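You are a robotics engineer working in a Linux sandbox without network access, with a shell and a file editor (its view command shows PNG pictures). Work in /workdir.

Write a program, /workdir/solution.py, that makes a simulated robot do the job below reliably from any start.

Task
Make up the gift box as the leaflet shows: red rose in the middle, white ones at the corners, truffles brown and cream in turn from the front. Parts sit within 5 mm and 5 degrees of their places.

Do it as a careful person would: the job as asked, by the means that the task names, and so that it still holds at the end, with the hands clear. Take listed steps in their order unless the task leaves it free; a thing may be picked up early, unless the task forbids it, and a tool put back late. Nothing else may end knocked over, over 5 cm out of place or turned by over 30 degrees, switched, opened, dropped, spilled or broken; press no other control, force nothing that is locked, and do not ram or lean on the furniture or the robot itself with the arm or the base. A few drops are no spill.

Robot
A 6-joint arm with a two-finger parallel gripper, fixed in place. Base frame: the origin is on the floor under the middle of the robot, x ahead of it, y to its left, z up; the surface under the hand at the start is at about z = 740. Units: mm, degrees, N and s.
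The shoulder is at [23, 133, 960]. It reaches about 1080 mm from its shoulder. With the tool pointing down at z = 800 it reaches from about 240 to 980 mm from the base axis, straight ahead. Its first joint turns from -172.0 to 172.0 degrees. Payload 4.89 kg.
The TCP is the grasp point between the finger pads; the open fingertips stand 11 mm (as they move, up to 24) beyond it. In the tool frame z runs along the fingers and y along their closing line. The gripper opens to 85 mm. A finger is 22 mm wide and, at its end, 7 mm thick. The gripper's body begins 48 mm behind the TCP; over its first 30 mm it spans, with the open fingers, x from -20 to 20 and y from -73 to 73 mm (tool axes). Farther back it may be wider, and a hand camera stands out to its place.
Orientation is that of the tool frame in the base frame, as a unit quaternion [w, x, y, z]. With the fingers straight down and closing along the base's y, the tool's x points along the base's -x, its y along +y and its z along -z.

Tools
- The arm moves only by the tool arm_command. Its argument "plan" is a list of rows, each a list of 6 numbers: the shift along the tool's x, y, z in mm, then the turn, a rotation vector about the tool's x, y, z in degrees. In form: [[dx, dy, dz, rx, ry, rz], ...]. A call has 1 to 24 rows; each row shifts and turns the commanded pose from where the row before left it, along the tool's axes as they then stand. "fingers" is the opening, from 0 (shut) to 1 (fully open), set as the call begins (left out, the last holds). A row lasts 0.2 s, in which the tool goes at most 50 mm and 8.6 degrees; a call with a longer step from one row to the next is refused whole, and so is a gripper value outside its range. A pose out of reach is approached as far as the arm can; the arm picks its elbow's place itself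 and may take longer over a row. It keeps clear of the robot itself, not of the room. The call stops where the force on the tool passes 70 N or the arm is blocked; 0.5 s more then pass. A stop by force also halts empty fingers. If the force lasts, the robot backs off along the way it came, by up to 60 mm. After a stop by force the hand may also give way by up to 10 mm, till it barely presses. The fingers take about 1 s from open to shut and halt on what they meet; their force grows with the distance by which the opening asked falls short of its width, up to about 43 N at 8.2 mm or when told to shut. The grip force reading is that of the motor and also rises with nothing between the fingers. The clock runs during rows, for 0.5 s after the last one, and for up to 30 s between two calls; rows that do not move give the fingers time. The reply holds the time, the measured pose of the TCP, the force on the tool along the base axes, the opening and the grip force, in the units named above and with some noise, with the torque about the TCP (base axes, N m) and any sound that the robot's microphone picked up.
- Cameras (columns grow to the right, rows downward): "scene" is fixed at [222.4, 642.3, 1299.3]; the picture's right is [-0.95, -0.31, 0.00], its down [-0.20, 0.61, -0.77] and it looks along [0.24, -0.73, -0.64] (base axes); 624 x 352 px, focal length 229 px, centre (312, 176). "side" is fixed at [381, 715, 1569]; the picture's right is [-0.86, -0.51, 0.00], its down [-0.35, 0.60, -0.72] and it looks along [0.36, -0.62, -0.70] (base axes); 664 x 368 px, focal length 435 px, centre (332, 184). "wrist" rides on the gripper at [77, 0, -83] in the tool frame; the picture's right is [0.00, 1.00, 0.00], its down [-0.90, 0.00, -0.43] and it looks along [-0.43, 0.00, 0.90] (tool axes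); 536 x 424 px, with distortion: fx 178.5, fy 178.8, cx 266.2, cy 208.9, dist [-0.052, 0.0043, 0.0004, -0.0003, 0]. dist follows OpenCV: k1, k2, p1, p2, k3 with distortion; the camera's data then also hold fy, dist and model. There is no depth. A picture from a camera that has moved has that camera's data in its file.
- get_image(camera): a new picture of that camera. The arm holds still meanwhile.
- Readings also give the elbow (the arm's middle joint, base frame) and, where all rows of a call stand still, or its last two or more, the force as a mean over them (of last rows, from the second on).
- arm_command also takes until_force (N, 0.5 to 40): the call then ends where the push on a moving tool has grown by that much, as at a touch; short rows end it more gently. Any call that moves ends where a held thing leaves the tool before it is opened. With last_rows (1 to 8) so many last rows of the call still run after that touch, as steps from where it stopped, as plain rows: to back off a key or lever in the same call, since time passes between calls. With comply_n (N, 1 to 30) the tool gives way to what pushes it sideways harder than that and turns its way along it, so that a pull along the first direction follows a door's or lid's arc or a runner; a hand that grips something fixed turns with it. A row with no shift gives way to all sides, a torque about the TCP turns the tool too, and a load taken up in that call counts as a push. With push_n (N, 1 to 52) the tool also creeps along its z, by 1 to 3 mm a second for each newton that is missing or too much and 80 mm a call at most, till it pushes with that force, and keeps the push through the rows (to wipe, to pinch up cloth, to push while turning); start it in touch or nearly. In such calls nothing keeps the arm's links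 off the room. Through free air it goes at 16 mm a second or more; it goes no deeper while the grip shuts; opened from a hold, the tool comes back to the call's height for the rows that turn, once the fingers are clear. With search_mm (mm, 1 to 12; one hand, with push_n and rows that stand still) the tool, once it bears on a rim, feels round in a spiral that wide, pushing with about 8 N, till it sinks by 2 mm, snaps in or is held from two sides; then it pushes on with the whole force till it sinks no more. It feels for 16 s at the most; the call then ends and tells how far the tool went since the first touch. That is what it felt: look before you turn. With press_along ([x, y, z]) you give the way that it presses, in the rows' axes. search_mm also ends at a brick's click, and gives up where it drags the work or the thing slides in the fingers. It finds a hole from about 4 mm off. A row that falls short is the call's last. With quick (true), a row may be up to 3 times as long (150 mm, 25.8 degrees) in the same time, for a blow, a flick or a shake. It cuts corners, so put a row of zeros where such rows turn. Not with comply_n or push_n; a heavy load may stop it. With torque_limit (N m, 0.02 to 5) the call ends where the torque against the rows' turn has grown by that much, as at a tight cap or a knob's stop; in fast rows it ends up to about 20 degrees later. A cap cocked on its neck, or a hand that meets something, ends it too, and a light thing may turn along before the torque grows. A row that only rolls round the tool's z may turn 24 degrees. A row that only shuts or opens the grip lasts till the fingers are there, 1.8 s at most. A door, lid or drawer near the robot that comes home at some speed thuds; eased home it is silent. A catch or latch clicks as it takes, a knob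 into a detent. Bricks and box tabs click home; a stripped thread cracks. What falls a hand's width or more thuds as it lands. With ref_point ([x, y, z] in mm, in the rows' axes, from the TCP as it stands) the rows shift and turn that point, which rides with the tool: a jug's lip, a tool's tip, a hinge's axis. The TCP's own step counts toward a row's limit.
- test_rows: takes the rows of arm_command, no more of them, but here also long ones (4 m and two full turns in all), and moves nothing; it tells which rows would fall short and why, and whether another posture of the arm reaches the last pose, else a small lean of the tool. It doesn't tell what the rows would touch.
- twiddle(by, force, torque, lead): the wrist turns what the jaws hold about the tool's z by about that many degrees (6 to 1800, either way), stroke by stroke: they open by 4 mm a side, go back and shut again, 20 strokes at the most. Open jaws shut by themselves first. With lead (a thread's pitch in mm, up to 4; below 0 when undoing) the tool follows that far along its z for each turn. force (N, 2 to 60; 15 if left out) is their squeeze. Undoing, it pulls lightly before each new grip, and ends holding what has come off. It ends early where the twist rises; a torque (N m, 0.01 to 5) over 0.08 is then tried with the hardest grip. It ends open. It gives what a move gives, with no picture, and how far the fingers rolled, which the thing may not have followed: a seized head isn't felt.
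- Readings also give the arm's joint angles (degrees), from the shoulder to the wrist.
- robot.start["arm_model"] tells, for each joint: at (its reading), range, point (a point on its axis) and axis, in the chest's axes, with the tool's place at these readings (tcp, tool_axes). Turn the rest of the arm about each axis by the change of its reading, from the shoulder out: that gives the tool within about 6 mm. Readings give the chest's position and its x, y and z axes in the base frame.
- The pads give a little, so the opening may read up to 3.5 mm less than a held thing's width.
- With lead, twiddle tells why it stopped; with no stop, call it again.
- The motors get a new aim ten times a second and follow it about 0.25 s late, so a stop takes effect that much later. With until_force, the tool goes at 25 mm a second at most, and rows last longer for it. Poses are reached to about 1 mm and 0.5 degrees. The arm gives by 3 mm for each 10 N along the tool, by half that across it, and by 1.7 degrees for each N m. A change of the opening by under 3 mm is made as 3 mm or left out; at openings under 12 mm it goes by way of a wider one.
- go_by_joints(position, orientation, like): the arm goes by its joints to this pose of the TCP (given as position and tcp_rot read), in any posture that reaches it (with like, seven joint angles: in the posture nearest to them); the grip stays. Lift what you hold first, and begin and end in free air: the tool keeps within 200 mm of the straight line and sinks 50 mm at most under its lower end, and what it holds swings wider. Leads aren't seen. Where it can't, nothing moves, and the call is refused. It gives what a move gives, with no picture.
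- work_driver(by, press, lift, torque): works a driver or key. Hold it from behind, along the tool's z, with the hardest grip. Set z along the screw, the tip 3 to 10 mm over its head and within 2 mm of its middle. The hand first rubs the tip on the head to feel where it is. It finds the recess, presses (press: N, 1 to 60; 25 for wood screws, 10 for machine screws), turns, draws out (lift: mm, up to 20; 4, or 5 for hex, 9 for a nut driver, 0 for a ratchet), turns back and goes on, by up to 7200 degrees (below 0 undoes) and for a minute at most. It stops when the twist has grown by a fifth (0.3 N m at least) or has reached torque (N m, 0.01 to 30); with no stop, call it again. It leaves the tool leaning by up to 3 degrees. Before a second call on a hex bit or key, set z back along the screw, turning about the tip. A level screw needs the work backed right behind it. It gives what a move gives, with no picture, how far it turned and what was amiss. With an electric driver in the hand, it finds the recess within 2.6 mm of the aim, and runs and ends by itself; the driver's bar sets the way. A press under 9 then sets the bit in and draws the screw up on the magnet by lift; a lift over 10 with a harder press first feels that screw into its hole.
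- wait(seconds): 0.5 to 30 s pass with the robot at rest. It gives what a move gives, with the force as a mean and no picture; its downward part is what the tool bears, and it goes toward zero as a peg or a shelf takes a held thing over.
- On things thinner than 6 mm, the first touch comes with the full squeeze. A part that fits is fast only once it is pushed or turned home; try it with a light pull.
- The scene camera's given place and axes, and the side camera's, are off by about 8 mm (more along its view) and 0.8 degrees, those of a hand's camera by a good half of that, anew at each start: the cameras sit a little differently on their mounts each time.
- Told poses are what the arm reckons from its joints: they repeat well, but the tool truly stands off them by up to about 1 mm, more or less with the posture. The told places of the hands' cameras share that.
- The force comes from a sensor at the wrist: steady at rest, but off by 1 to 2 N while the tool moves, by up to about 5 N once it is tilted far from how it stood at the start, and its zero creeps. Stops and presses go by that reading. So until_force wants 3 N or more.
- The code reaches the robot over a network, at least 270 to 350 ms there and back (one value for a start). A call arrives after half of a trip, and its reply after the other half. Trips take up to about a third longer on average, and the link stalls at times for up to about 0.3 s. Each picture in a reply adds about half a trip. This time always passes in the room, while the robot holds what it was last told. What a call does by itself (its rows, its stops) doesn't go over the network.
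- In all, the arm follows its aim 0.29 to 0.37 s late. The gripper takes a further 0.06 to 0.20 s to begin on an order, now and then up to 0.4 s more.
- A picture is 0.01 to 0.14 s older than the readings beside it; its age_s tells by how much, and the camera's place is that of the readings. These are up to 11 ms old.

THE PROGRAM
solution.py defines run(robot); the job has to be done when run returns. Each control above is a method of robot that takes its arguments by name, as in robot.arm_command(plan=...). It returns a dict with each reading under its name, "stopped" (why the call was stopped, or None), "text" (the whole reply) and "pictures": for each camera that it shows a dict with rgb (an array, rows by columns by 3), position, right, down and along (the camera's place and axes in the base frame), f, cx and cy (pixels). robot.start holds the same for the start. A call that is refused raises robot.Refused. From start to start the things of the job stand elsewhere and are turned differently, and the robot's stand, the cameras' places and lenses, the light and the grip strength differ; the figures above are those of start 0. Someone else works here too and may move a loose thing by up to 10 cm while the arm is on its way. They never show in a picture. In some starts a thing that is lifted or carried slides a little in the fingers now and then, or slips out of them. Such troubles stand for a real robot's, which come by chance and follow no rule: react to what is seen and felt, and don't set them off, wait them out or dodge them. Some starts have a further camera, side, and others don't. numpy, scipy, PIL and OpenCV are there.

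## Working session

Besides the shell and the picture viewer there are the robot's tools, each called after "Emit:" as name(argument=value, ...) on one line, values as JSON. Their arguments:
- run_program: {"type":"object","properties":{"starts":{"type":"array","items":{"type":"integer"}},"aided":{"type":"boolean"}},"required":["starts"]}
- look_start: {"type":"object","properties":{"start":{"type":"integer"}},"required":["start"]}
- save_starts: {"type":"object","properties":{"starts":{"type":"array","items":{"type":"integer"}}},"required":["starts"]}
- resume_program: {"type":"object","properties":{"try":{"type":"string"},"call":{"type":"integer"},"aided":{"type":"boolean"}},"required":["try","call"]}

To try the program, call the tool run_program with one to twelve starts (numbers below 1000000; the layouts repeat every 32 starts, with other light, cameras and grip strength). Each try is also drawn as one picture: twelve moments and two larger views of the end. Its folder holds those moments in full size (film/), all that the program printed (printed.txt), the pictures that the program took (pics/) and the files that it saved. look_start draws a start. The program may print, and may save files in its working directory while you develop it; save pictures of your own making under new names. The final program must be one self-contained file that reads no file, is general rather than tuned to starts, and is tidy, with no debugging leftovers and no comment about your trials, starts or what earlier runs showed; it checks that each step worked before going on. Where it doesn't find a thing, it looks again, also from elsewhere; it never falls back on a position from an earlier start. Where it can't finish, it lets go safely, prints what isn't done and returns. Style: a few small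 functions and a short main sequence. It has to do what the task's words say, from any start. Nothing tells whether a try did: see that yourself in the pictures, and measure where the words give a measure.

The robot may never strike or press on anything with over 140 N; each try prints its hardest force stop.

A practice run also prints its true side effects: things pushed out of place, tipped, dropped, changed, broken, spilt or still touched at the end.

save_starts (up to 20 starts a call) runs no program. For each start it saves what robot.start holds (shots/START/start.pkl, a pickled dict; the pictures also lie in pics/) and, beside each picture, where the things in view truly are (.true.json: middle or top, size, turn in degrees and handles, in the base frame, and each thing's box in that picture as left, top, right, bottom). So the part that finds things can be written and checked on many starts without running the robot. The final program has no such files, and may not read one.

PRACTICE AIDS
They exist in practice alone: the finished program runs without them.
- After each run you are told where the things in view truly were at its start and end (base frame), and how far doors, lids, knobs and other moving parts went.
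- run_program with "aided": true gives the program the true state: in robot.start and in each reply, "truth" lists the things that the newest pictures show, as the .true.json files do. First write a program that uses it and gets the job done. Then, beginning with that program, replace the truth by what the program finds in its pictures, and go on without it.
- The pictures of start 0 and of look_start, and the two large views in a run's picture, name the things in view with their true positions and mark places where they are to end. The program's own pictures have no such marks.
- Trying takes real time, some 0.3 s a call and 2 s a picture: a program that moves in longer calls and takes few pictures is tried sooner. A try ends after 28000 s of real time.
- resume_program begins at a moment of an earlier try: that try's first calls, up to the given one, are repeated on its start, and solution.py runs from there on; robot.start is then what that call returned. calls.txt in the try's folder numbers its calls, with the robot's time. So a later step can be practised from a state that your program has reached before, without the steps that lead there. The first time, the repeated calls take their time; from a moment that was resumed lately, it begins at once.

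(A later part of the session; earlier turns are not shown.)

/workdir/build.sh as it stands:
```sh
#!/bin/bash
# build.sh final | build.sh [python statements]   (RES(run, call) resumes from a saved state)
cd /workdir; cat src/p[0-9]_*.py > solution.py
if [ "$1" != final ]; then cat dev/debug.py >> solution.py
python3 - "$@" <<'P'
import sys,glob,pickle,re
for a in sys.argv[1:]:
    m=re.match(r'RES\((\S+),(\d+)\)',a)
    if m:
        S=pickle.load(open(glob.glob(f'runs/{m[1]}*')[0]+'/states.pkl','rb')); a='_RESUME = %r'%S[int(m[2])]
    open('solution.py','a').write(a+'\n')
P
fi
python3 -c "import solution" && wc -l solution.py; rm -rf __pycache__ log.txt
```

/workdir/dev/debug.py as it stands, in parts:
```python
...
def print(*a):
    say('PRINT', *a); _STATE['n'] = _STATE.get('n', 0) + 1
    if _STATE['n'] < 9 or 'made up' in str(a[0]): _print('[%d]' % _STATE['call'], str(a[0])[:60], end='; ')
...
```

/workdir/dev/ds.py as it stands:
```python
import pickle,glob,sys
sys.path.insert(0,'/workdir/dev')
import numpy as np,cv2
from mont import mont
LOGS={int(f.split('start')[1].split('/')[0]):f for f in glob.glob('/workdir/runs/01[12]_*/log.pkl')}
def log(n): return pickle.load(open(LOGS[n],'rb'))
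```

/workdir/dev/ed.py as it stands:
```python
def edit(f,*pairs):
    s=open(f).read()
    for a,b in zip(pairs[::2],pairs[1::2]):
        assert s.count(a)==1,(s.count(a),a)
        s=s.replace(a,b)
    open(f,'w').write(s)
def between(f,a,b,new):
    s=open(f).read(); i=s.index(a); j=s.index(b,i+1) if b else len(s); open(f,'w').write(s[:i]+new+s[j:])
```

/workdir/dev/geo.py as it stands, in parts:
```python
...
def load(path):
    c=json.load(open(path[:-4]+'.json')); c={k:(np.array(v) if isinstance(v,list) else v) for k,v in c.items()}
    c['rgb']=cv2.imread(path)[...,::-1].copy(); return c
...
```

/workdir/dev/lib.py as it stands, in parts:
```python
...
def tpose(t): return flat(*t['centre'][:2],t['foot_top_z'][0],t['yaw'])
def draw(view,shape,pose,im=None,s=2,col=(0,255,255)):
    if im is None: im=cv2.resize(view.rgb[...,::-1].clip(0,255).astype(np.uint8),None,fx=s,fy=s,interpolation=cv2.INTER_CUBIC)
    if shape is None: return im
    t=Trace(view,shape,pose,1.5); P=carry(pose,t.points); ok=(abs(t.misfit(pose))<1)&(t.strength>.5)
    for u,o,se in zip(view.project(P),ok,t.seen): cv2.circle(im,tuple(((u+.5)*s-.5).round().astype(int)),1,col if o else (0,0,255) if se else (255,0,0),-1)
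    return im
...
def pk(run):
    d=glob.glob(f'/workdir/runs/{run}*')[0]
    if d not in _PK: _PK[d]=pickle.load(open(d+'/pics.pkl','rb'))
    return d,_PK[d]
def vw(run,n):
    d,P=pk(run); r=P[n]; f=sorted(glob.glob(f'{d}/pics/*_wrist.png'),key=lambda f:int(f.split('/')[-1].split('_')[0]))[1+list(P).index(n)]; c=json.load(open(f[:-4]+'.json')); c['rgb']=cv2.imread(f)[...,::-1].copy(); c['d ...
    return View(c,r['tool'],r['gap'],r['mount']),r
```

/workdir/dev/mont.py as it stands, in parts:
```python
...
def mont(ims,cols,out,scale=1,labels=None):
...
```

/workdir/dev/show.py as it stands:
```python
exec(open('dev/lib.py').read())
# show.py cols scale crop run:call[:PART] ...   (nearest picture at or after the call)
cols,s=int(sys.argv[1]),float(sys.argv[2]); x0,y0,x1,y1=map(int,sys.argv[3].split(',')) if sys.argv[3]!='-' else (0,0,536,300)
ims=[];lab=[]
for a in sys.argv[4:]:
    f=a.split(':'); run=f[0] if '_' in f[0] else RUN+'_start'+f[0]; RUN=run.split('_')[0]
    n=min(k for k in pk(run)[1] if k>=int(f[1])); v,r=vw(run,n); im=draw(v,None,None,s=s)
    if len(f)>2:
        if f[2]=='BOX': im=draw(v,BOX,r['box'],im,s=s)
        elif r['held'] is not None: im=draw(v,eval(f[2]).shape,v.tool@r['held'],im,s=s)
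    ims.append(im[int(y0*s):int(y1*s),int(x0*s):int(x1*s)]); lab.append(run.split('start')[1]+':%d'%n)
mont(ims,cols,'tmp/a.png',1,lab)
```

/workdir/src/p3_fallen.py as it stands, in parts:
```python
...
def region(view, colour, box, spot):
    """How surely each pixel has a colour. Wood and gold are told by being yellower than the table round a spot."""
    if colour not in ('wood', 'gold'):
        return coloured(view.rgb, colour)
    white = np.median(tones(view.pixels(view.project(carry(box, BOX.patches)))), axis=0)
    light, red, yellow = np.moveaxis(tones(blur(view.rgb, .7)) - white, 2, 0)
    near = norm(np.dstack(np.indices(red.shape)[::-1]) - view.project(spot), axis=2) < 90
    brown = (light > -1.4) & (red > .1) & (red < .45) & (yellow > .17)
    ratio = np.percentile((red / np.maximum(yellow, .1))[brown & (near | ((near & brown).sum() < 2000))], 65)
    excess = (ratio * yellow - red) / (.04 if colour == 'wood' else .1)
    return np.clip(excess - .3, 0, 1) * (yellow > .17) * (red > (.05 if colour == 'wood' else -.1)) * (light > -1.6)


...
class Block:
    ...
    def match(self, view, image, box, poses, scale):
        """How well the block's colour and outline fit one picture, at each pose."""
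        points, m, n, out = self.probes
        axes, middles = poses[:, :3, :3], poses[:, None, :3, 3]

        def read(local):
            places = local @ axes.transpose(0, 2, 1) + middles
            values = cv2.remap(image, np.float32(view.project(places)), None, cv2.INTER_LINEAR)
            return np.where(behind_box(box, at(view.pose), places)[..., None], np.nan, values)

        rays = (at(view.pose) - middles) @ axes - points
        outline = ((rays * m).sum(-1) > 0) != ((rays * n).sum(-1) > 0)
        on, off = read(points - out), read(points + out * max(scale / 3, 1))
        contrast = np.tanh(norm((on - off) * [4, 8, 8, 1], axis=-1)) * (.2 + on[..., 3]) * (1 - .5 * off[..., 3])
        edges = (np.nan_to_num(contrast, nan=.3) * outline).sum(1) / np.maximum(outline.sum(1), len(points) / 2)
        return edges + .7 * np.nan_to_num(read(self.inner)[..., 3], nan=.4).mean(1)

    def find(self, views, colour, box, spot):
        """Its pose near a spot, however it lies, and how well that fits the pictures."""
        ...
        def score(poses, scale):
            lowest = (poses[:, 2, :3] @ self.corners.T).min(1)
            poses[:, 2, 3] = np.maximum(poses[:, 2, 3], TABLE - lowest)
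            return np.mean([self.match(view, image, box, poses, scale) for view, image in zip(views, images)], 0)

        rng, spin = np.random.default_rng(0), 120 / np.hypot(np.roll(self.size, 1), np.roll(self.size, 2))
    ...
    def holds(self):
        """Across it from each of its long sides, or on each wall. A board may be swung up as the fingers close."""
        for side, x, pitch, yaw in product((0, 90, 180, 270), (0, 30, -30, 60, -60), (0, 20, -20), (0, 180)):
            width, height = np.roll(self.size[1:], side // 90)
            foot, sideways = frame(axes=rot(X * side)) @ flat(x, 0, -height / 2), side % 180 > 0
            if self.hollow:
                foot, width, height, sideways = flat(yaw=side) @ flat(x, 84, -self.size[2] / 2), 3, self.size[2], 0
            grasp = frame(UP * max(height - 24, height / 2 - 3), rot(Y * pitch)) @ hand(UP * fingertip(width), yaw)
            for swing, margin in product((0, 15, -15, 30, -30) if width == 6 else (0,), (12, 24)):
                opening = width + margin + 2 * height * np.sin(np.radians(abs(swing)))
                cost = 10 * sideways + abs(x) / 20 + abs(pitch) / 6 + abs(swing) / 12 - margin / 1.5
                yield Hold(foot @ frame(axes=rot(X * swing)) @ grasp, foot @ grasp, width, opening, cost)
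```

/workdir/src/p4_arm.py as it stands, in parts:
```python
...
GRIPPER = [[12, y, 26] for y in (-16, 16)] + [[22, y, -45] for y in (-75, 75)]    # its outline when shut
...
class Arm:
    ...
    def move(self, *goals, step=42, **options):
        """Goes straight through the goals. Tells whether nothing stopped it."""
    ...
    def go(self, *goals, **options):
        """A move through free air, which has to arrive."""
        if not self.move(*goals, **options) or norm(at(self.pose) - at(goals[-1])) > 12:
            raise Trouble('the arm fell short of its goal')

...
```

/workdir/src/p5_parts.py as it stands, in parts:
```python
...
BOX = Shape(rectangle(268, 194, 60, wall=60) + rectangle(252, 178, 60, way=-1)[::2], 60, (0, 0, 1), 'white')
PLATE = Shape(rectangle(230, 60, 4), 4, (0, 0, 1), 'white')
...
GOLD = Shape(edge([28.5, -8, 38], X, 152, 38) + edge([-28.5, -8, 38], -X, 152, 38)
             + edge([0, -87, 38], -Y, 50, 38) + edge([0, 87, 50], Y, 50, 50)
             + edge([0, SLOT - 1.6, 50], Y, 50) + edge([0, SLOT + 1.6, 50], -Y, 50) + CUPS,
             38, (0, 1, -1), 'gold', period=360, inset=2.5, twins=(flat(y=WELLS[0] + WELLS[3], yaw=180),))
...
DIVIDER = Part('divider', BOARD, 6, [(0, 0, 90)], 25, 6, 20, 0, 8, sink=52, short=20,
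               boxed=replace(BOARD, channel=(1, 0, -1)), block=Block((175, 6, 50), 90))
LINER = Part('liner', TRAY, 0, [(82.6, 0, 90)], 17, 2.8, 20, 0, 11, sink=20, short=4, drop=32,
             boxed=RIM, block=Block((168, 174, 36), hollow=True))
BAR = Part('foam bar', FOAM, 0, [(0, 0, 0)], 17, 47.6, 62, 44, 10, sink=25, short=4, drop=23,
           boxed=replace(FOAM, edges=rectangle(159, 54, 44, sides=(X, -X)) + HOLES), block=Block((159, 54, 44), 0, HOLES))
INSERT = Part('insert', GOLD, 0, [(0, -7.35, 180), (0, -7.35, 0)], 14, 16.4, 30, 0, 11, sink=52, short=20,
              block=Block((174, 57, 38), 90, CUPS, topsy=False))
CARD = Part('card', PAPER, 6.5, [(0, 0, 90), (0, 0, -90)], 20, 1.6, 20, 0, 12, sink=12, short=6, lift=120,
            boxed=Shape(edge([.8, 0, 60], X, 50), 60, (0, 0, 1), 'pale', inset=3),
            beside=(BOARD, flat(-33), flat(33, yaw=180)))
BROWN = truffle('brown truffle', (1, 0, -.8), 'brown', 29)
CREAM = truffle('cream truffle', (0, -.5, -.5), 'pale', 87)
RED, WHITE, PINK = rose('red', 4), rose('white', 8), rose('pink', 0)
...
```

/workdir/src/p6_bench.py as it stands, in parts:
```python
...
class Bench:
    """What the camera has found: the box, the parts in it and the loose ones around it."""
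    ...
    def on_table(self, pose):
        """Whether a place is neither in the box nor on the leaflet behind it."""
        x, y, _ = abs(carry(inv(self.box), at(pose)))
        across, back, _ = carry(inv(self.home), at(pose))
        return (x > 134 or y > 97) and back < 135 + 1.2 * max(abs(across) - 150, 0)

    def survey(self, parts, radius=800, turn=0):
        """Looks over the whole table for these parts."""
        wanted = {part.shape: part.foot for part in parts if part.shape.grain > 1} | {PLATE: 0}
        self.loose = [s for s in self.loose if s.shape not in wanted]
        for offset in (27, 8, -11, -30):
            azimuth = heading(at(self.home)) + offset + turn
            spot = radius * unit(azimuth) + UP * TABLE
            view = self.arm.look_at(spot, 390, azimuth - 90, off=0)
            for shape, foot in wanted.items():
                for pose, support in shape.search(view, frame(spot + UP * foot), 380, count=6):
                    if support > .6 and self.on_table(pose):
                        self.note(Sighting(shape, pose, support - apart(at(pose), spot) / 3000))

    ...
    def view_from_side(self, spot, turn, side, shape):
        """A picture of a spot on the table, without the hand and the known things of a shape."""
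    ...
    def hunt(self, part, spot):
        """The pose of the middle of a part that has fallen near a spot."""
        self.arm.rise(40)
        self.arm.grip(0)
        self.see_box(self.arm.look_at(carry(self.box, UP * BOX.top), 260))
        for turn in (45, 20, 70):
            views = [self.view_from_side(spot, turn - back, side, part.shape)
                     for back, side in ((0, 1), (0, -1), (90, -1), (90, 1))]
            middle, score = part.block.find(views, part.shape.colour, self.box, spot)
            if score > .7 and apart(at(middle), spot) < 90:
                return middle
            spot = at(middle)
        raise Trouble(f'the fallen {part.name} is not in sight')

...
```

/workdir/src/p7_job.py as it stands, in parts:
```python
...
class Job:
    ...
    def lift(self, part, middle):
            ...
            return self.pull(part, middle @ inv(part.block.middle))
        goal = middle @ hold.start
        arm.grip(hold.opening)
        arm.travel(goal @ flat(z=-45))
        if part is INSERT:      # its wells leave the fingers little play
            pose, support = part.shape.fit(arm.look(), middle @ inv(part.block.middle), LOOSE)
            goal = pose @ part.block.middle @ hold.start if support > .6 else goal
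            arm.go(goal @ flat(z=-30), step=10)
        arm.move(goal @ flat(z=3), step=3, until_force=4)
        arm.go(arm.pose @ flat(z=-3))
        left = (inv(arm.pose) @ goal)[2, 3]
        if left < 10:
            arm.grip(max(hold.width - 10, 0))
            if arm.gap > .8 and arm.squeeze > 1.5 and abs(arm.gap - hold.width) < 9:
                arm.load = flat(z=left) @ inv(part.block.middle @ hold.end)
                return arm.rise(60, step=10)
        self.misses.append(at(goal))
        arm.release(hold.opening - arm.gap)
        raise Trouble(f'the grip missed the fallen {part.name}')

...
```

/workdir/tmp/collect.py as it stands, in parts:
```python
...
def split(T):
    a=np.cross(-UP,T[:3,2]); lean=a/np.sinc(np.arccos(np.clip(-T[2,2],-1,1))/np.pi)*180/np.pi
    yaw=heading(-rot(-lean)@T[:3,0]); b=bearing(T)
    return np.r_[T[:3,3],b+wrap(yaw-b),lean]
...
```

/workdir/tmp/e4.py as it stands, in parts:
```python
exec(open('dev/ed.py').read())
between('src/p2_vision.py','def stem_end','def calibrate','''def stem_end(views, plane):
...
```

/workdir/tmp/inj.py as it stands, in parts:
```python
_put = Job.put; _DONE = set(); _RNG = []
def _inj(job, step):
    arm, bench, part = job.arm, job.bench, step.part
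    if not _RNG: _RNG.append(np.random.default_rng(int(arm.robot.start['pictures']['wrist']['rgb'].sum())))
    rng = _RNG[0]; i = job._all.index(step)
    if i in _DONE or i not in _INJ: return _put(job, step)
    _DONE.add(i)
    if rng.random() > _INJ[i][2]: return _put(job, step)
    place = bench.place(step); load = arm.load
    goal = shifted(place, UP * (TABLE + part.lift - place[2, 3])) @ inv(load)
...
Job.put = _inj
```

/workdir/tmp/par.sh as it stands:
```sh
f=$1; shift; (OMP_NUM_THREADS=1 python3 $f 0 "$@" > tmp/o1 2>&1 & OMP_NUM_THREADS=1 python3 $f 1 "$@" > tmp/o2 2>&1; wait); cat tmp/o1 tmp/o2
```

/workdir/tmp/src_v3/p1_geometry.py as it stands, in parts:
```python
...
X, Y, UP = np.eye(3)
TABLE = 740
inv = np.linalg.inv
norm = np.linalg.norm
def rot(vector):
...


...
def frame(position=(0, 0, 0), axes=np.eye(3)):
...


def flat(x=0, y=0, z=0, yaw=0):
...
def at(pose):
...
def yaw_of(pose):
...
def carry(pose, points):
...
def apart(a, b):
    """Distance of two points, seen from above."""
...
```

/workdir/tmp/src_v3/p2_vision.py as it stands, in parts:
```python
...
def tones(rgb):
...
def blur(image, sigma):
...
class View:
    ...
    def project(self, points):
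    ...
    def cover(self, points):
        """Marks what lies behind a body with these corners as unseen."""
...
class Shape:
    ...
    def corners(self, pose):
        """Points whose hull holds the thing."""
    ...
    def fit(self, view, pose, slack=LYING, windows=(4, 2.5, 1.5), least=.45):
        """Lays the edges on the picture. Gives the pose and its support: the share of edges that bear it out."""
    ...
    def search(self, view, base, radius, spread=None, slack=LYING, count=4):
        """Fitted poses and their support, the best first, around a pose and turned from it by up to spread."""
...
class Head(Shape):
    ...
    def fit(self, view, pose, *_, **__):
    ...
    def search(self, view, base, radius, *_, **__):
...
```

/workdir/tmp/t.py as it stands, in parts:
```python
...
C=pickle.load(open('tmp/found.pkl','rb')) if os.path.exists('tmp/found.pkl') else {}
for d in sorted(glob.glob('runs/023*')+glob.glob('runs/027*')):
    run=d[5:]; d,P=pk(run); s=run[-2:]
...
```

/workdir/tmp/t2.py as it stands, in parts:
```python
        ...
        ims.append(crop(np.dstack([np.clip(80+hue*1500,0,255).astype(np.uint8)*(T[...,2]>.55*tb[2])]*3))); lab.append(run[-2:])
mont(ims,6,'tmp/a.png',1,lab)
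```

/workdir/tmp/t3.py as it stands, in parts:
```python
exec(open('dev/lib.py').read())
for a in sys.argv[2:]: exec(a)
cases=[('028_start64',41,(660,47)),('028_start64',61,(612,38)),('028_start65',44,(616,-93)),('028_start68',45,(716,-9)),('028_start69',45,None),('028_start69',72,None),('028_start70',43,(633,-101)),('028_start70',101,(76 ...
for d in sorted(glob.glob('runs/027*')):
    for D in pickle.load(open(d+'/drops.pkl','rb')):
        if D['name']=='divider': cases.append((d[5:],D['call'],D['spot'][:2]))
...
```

```bash
cd /workdir && cat > tmp/t4.py <<'EOF'
exec(open('dev/lib.py').read())
def wire(view, pose, C, im, s=1, col=(0,0,255)):
    uv = ((view.project(carry(pose, C)) + .5) * s - .5)
    for i in range(8):
        for b in (1, 2, 4):
            if not i & b: cv2.line(im, tuple((uv[i] * 8).astype(int)), tuple((uv[i | b] * 8).astype(int)), col, 1, cv2.LINE_AA, 3)
    return im
ims=[];lab=[];B=DIVIDER.block
for run,n,spot,yaw in (('028_start68',45,(716,-9),86),('028_start64',41,(660,47),81)):
    ns=[q for q in pk(run)[1] if q>=n][:4]; V=[vw(run,q)[0] for q in ns]; r=pk(run)[1][ns[0]]; t=[t for t in r['truth'] if 'divider' in t['name']][0]
    spot=np.r_[spot,820]
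    for v in V: v.cover(carry(v.tool,GRIPPER))
    R=[np.where(v.covered,.3,region(v,'wood',r['box'],spot)) for v in V]; I=[np.float32(np.dstack([tones(v.rgb),blur(m,1)])) for v,m in zip(V,R)]
    sc=lambda P:np.array([B.match(v,i,r['box'],P,0) for v,i in zip(V,I)])
    P=np.array([flat(*t['centre'],y)@frame(axes=rot(X*s*t['tilt'])) for y in np.arange(yaw-6,yaw+6,.5) for s in (1,-1)]); T=P[sc(P).mean(0).argmax()]
    p,s=B.find(V,'wood',r['box'],spot); print(sc(np.array([T,p])).T)
    for v,m in zip(V,R):
        u=(v.project(at(T))*3).astype(int); im=draw(v,None,None,s=3); im[...,0]=cv2.resize(m*255,None,fx=3,fy=3)
        im=wire(v,p,B.corners,wire(v,T,B.corners,im,3,(0,255,0)),3)
        ims.append(np.pad(im,((200,200),(200,200),(0,0)))[u[1]:u[1]+400,u[0]:u[0]+400]); lab.append('')
mont(ims,4,'tmp/a.png',1,lab)
EOF
python3 tmp/t4.py
```

```text
[[1.11 0.95 1.06 0.83]
 [0.98 1.03 1.02 0.94]]
[[1.25 1.6  1.37 1.46]
 [1.23 1.63 1.34 1.53]]
```

View /workdir/tmp/a.png

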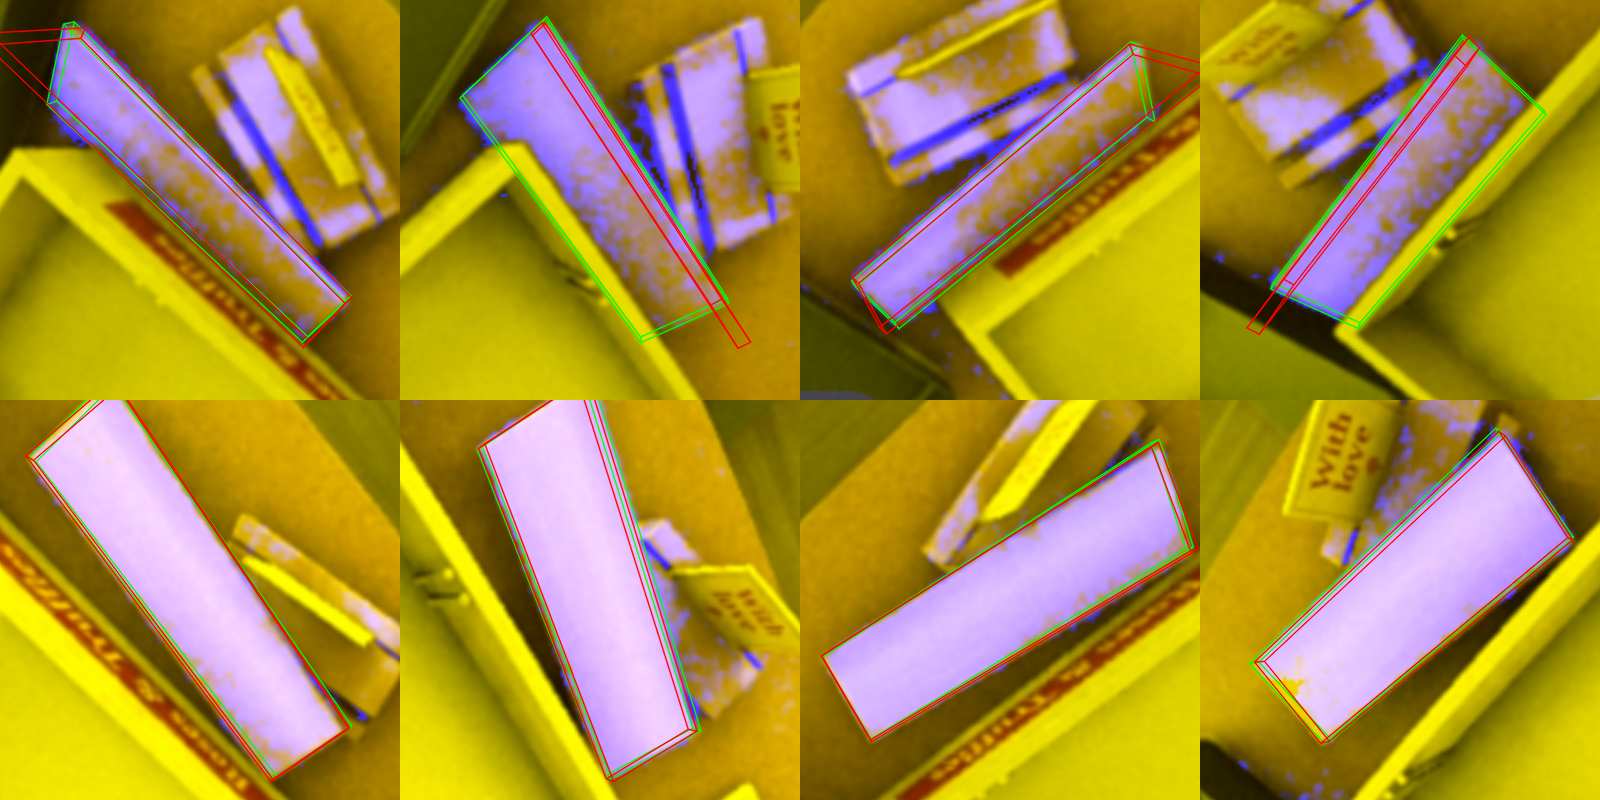

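```bash
cd /workdir && cat > tmp/e.py <<'EOF'
exec(open('dev/ed.py').read())
edit('src/p3_fallen.py','''            return np.mean([self.match(view, image, box, poses, scale) for view, image in zip(views, images)], 0)
''','''            fits = [self.match(view, image, box, poses, scale) for view, image in zip(views, images)]
            return np.mean(fits, axis=0) - .002 * (poses[:, 2, 3] - TABLE)
''','(1 - .5 * off[..., 3])','(1 - .7 * off[..., 3])',
'max(height - 24, height / 2 - 3)','max(height - 24, height / 2 - 8)')
edit('src/p6_bench.py','''        for turn in (45, 20, 70):
            views = [self.view_from_side(spot, turn - back, side, part.shape)
                     for back, side in ((0, 1), (0, -1), (90, -1), (90, 1))]
            middle, score = part.block.find(views, part.shape.colour, self.box, spot)
            if score > .7 and apart(at(middle), spot) < 90:
                return middle
            spot = at(middle)
''','''        for turn in (45, 20, 70):
            views = [self.view_from_side(spot, turn - back, side, part.shape)
                     for back, side in ((0, 1), (0, -1), (45, 0), (90, -1), (90, 1))]
            middle, score = part.block.find(views, part.shape.colour, self.box, spot)
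            if score > .6 and apart(at(middle), spot) < 90:
                return middle
            spot = at(middle) if score > .6 else spot
''')
edit('src/p7_job.py','''        arm.move(goal @ flat(z=3), step=3, until_force=4)
        arm.go(arm.pose @ flat(z=-3))
        left = (inv(arm.pose) @ goal)[2, 3]
        if left < 10:
''','''        if not arm.move(goal, step=3, until_force=4):
            arm.go(arm.pose @ flat(z=-2.5))
        left = (inv(arm.pose) @ goal)[2, 3]
        if left < 14:
''')
EOF
python3 tmp/e.py; bash tmp/par.sh tmp/t3.py; rm tmp/found.pkl; cat > tmp/t5.py <<'EOF'
exec(open('dev/lib.py').read())
SH=[BOX, PLATE] + [p.shape for p in (DIVIDER, LINER, BAR, INSERT, CARD, BROWN, CREAM, RED, WHITE, PINK)]
PARTS={p.name:p for p in (DIVIDER, LINER, BAR, INSERT, CARD, BROWN, CREAM, RED, WHITE, PINK)}
for d in sorted(glob.glob('runs/023*')+glob.glob('runs/027*'))[int(sys.argv[1])::2]:
    run=d[5:]; d,P=pk(run); s=run[-2:]
    for D in pickle.load(open(d+'/drops.pkl','rb')):
        if 'rose' in D['name'] or D['name'][0] not in sys.argv[2]: continue
        part=PARTS[D['name']]; ns=[k for k in P if k>D['call']][:4]; V=[vw(run,n) for n in ns]; r=V[0][1]; V=[v for v,_ in V]
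        for v in V:
            v.cover(carry(v.tool,GRIPPER))
            for i,p,q in D['loose']:
                if SH[i] is part.shape and q>.7 and part is BAR: v.cover(part.shape.corners(p))
            for nme,p in r['built']:
                if nme==part.name: v.cover(part.shape.corners(r['box']@p))
        pose,sc=part.block.find(V,part.shape.colour,r['box'],D['spot']); c=carry(pose,UP*(6 if part is INSERT else 0))
        t=min([t for t in r['truth'] if D['name'].split()[-1] in t['name']],key=lambda t:apart(t['centre'],c))
        ti=np.degrees(np.arccos(pose[2,2])); tt=t['tilt']
        if part is not INSERT: ti,tt=min(ti,180-ti),min(tt,180-tt)
        bad=norm(c-t['centre'])>4.5 or abs(ti-tt)>4
        print('%s%s %s%.2f'%(part.name[0],s,'BAD e%s t%.0f/%d '%(np.round(c-t['centre']),ti,tt) if bad else '',sc),end='; ')
EOF
bash tmp/par.sh tmp/t5.py lfi
```

```text
64:41 e[1 0 0] t87/90 z-2+2 1.37 | 65:44 e[0 1 0] t65/65 z+0+1 0.83 | 69:45 e[-2 -2  4] t4/0 z+2+6 1.29 | 70:43 e[1 1 0] t73/73 z-0+1 1.54 | 57:37 e[-4  0  5] t6/0 z+4+5 1.22 | 59:42 e[-3  0  4] t8/0 z+3+5 1.15 | 63:43 e[0 1 0] t77/79 z-3+2 1.50 | 72:43 e[-1 -2 -1] t75/78 z-4+3 1.51 | 7s
64:61 e[ 1 -1  2] t86/90 z-1+5 1.46 | 68:45 e[0 0 0] t64/63 z+0-0 0.93 | 69:72 e[ 0 -2  1] t1/0 z-0+1 1.18 | 70:101 e[1 2 1] t89/90 z-0+2 1.55 | 58:50 e[ 1 -1  0] t53/51 z-0-1 1.25 | 62:43 e[-1  1  0] t62/62 z+0+1 0.93 | 66:40 e[-8 -3  2] t16/0 z-1+6 1.12 | 7s
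f44 1.23; i44 BAD e[ 1.  1. -1.] t44/38 0.92; f49 1.45; i49 1.14; i51 1.13; f54 1.26; i54 BAD e[3. 0. 2.] t14/18 1.14; f57 1.40; l57 BAD e[-2. -4.  0.] t0/0 0.82; i57 BAD e[-2. -0.  2.] t76/80 0.86; f59 1.56; l59 1.25; f63 1.33; l63 1.21; i63 1.24; i63 1.19; f72 1.38; i72 BAD e[ 1. -3.  4.] t4/0 1.03; i72 1.24; f48 1.37; i48 1.04; f50 1.31; i50 1.13; f52 1.51; i52 1.20; f55 1.31; i55 1.19; f58 1.50; l58 BAD e[ 4.  0. -2.] t3/0 1.32; i58 1.21; i58 1.17; f62 1.48; l62 1.24; i62 1.07; f66 1.52; l66 1.10; i66 BAD e[ 0.  0. -6.] t43/31 0.99; 
```

```bash
cd /workdir && cat > tmp/e.py <<'EOF'
exec(open('dev/ed.py').read())
edit('src/p3_fallen.py','''axis=2) < 90
    brown = (light > -1.4) & (red > .1) & (red < .45) & (yellow > .17)
    ratio = np.percentile((red / np.maximum(yellow, .1))[brown & (near | ((near & brown).sum() < 2000))], 65)
''','''axis=2) < 110
    table = near & (light > -1.4) & (red > .1) & (red < .45) & (yellow > .17) & (yellow < .6)
    ratio = np.percentile([.66, *red[table] / yellow[table]], 65)
''')
EOF
python3 tmp/e.py; grep 'survey\|calibrate\|PRINT' runs/027_start59/log.txt | cut -c1-420; python3 - <<'EOF'
import json,glob,numpy as np
for s in range(32):
    T={}
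    for f in glob.glob(f'/workdir/shots/{s}/pics/*.true.json'):
        j=json.load(open(f)); j=j if isinstance(j,list) else j.get('things',j)
        for t in j: T[(t['name'],tuple(np.round(t['centre'])))]=t
    b=[t for t in T.values() if 'gift box' in t['name']][0]; az=lambda t:np.degrees(np.arctan2(t['centre'][1],t['centre'][0])); r=lambda t:np.hypot(*t['centre'][:2])
    L=[t for t in T.values() if any(k in t['name'] for k in('insert','liner','bar','rose'))]
    lo=min(L,key=az); hi=max(L,key=az)
    print(s,'%d/%d'%(az(b),r(b)),lo['name'].split()[-1][0],'%d/%d'%(az(lo)-az(b),r(lo)),'%d'%(az(hi)-az(b)),end=' | ')
EOF
python3 dev/show.py 4 .75 - 027_start59:20 027_start59:22 027_start59:24 027_start59:26
```

```text
[17 33s]   calibrate -> None (609.2 -382.2 740.0 y-135.8)[ 2.3 -4.7 -0.3][ 0.2  0.3 -0.3]
[25 60s]   survey [divider liner foam bar] -> None white(886.5 -206.6 745.0 y111.6)0.95 white(827.5 -172.3 745.0 y-176.1)0.96 white(868.0 -108.5 745.0 y49.1)0.97 pink(932.0 -144.0 745.0 y100.9)0.95 pink(762.3 -132.3 745.0 y158.3)0.98 pink(799.7 -66.0 745.0 y75.8)1.00 white(709.6 -11.7 740.0 y52.6)0.96 wood(531.0 -253.0 746.0 y-33.4)0.93 red(852.0 -280.6 745.0 y-144.8)0.96 white(730.2 -192.2 745.0 y112.7)0.95 pink(788
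[105 239s]   survey [divider liner foam bar] 740 9 -> None pale(504.2 -234.4 746.5 y-33.3)1.00 pale(559.4 -270.6 746.5 y146.7)1.00 wood(747.9 -104.6 746.0 y-30.8)0.67 pink(798.1 -63.3 745.0 y75.7)0.96 white(709.6 -11.7 740.0 y52.6)0.98 white(733.0 18.8 740.0 y52.6)0.60 wood(580.2 -179.1 746.0 y-34.5)0.58 red(851.2 -276.4 745.0 y-159.7)0.95 white(883.8 -210.2 745.0 y101.1)0.94 white(727.2 -195.5 745.0 y121.7)1.00 whit
[113 270s]   survey [divider liner foam bar] 860 -9 -> None pale(504.2 -234.4 746.5 y-33.3)1.00 pale(559.4 -270.6 746.5 y146.7)1.00 red(855.8 -277.1 745.0 y-160.1)0.98 white(887.8 -210.7 745.0 y102.9)0.98 white(731.5 -196.4 745.0 y124.3)0.97 white(828.2 -176.7 745.0 y-176.9)0.99 white(868.8 -113.2 745.0 y47.9)0.97 pink(791.0 -233.7 745.0 y175.8)0.98 pink(933.2 -147.9 745.0 y98.2)0.96 pink(763.9 -136.5 745.0 y153.9)0.
[113 270s] PRINT no insert is in sight
0 2/758 i -39/798 28 | 1 -4/734 i -39/828 31 | 2 3/771 i -35/872 25 | 3 -1/694 i -42/835 29 | 4 2/832 b -31/931 25 | 5 -5/781 i -35/826 26 | 6 -4/709 i -39/826 29 | 7 4/776 i -38/767 25 | 8 -40/800 i -38/890 26 | 9 -6/754 i -33/905 27 | 10 3/792 i -36/835 26 | 11 -4/763 i -36/847 30 | 12 0/720 i -36/782 29 | 13 -4/738 i -34/871 31 | 14 -4/786 i -34/824 28 | 15 0/851 i -32/889 28 | 16 -3/708 i -38/866 29 | 17 4/748 i -36/866 28 | 18 -4/706 i -37/874 29 | 19 2/754 i -38/784 27 | 20 0/819 b -34/889 24 | 21 -25/707 b -38/741 24 | 22 4/798 i -37/855 25 | 23 4/799 i -33/753 27 | 24 -59/683 i -44/520 24 | 25 0/818 b -33/933 24 | 26 -6/803 i -35/882 28 | 27 -32/716 i -47/680 27 | 28 -2/838 i -34/963 24 | 29 -1/826 i -34/835 25 | 30 -23/745 i -45/607 25 | 31 8/763 i -38/740 25 | 
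```

View /workdir/tmp/a.png

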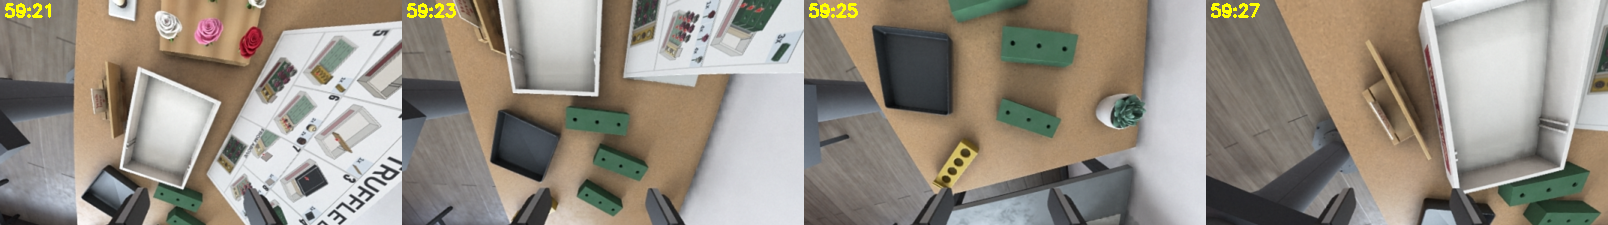

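```bash
cd /workdir && cat > tmp/t2.py <<'EOF'
exec(open('dev/lib.py').read())
ims=[];lab=[]
for n in (25,105,113):
    v,r=vw('027_start59',n); t=[t for t in r['truth'] if 'insert' in t['name']]
    if not t: continue
    T=tpose(t[0]); print(n,at(T),at(v.pose))
    f=GOLD.search(v,flat(*at(v.pose)[:2],TABLE),380,count=6)
    print([(at(p)[:2].round(),round(yaw_of(p)),round(s,2)) for p,s in f[:3]], [round(GOLD.fit(v,T@flat(yaw=y))[1],2) for y in (0,90,180,270)],yaw_of(T))
    b=Bench(None); b.box=b.home=r['box']; print(b.on_table(T), carry(inv(r['box']),at(T)))
    u=(v.project(at(T))*3).astype(int); ims.append(np.pad(draw(v,GOLD,f[0][0],s=3),((200,200),(200,200),(0,0)))[u[1]:u[1]+400,u[0]:u[0]+400]); lab.append('')
mont(ims,4,'tmp/a.png',1,lab)
EOF
python3 tmp/t2.py; grep -n 'gold' runs/027_start59/log.txt | grep -o 'gold[^ ]* [^ ]* [^ ]* [^ ]*' | head
```

```text
25 [ 126. -669.  740.] [ 379.64 -706.08 1129.84]
[(array([ 141., -672.]), -100, np.float64(0.22)), (array([ 141., -672.]), -100, np.float64(0.22)), (array([ 104., -665.]), -100, np.float64(0.19))] [np.float64(0.11), np.float64(0.01), np.float64(0.2), np.float64(0.02)] 79.0
True [ 546.39 -131.14    0.  ]
105 [ 126. -669.  740.] [ 448.38 -590.49 1128.25]
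[] [np.float64(0.0), np.float64(0.0), np.float64(0.0), np.float64(0.0)] 79.0
True [ 546.39 -131.14    0.  ]Traceback (most recent call last):
  File "/workdir/tmp/t2.py", line 10, in <module>
    u=(v.project(at(T))*3).astype(int); ims.append(np.pad(draw(v,GOLD,f[0][0],s=3),((200,200),(200,200),(0,0)))[u[1]:u[1]+400,u[0]:u[0]+400]); lab.append('')
                                                                      ~^^^
IndexError: list index out of range
```

View /workdir/tmp/a.png

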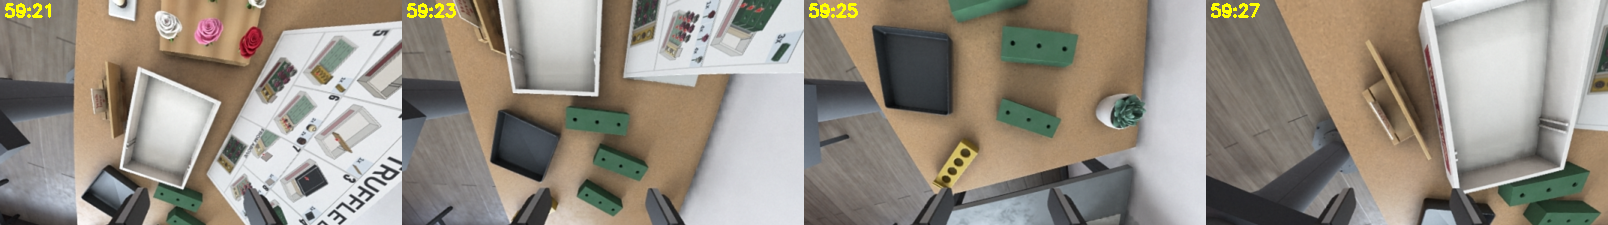

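```bash
cd /workdir && sed -i 's/for offset in (27, 8, -11, -30):/for offset in (27, 9, -9, -27, -45):/' src/p6_bench.py && python3 - <<'EOF'
import json,glob,numpy as np
N={}
for s in range(32):
    T={}
    for f in glob.glob(f'/workdir/shots/{s}/pics/*.true.json'):
        j=json.load(open(f)); j=j if isinstance(j,list) else j.get('things',j)
        for t in j: T[(t['name'],tuple(np.round(t['centre'])))]=t
    for t in T.values(): N.setdefault(t['name'],[]).append((s,t))
    L=[t for t in T.values() if any(k in t['name'] for k in('insert','liner','bar','rose','truffle'))]
    for t in T.values():
        if not any(k in t['name'] for k in('insert','liner','bar','rose','truffle','box','divider','card','leaflet','plate','holder','stand')):
            d=min((np.hypot(*np.subtract(t['centre'],l['centre'])[:2]),l['name'].split()[-1]) for l in L)
            if d[0]<230: print(s,t['name'],t.get('size'),'%d %s'%d,end=' | ')
print(); print({k:(len(v),v[0][1].get('size')) for k,v in N.items()})
EOF
```

```text
{'wooden gift box': (32, [268.0, 194.0, 60.0]), 'plywood divider': (32, [6.0, 175.0, 50.0]), 'plastic liner': (32, [168.0, 174.0, 36.0]), 'foam bar': (96, [159.0, 54.0, 44.0]), 'short rose': (288, [50.0, 38.0, 98.0]), 'truffle insert': (32, [57.0, 174.0, 50.0])}
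```

```bash
cd /workdir && ./build.sh "$(cat tmp/inj.py)" "_INJ={0:(.15,.9,.8),1:(.2,1.05,.6),2:(.5,1.05,.4),3:(.5,1.05,.4),4:(.5,1.05,.5),5:(.5,1,.7)}"
```

```text
1354 solution.py
```

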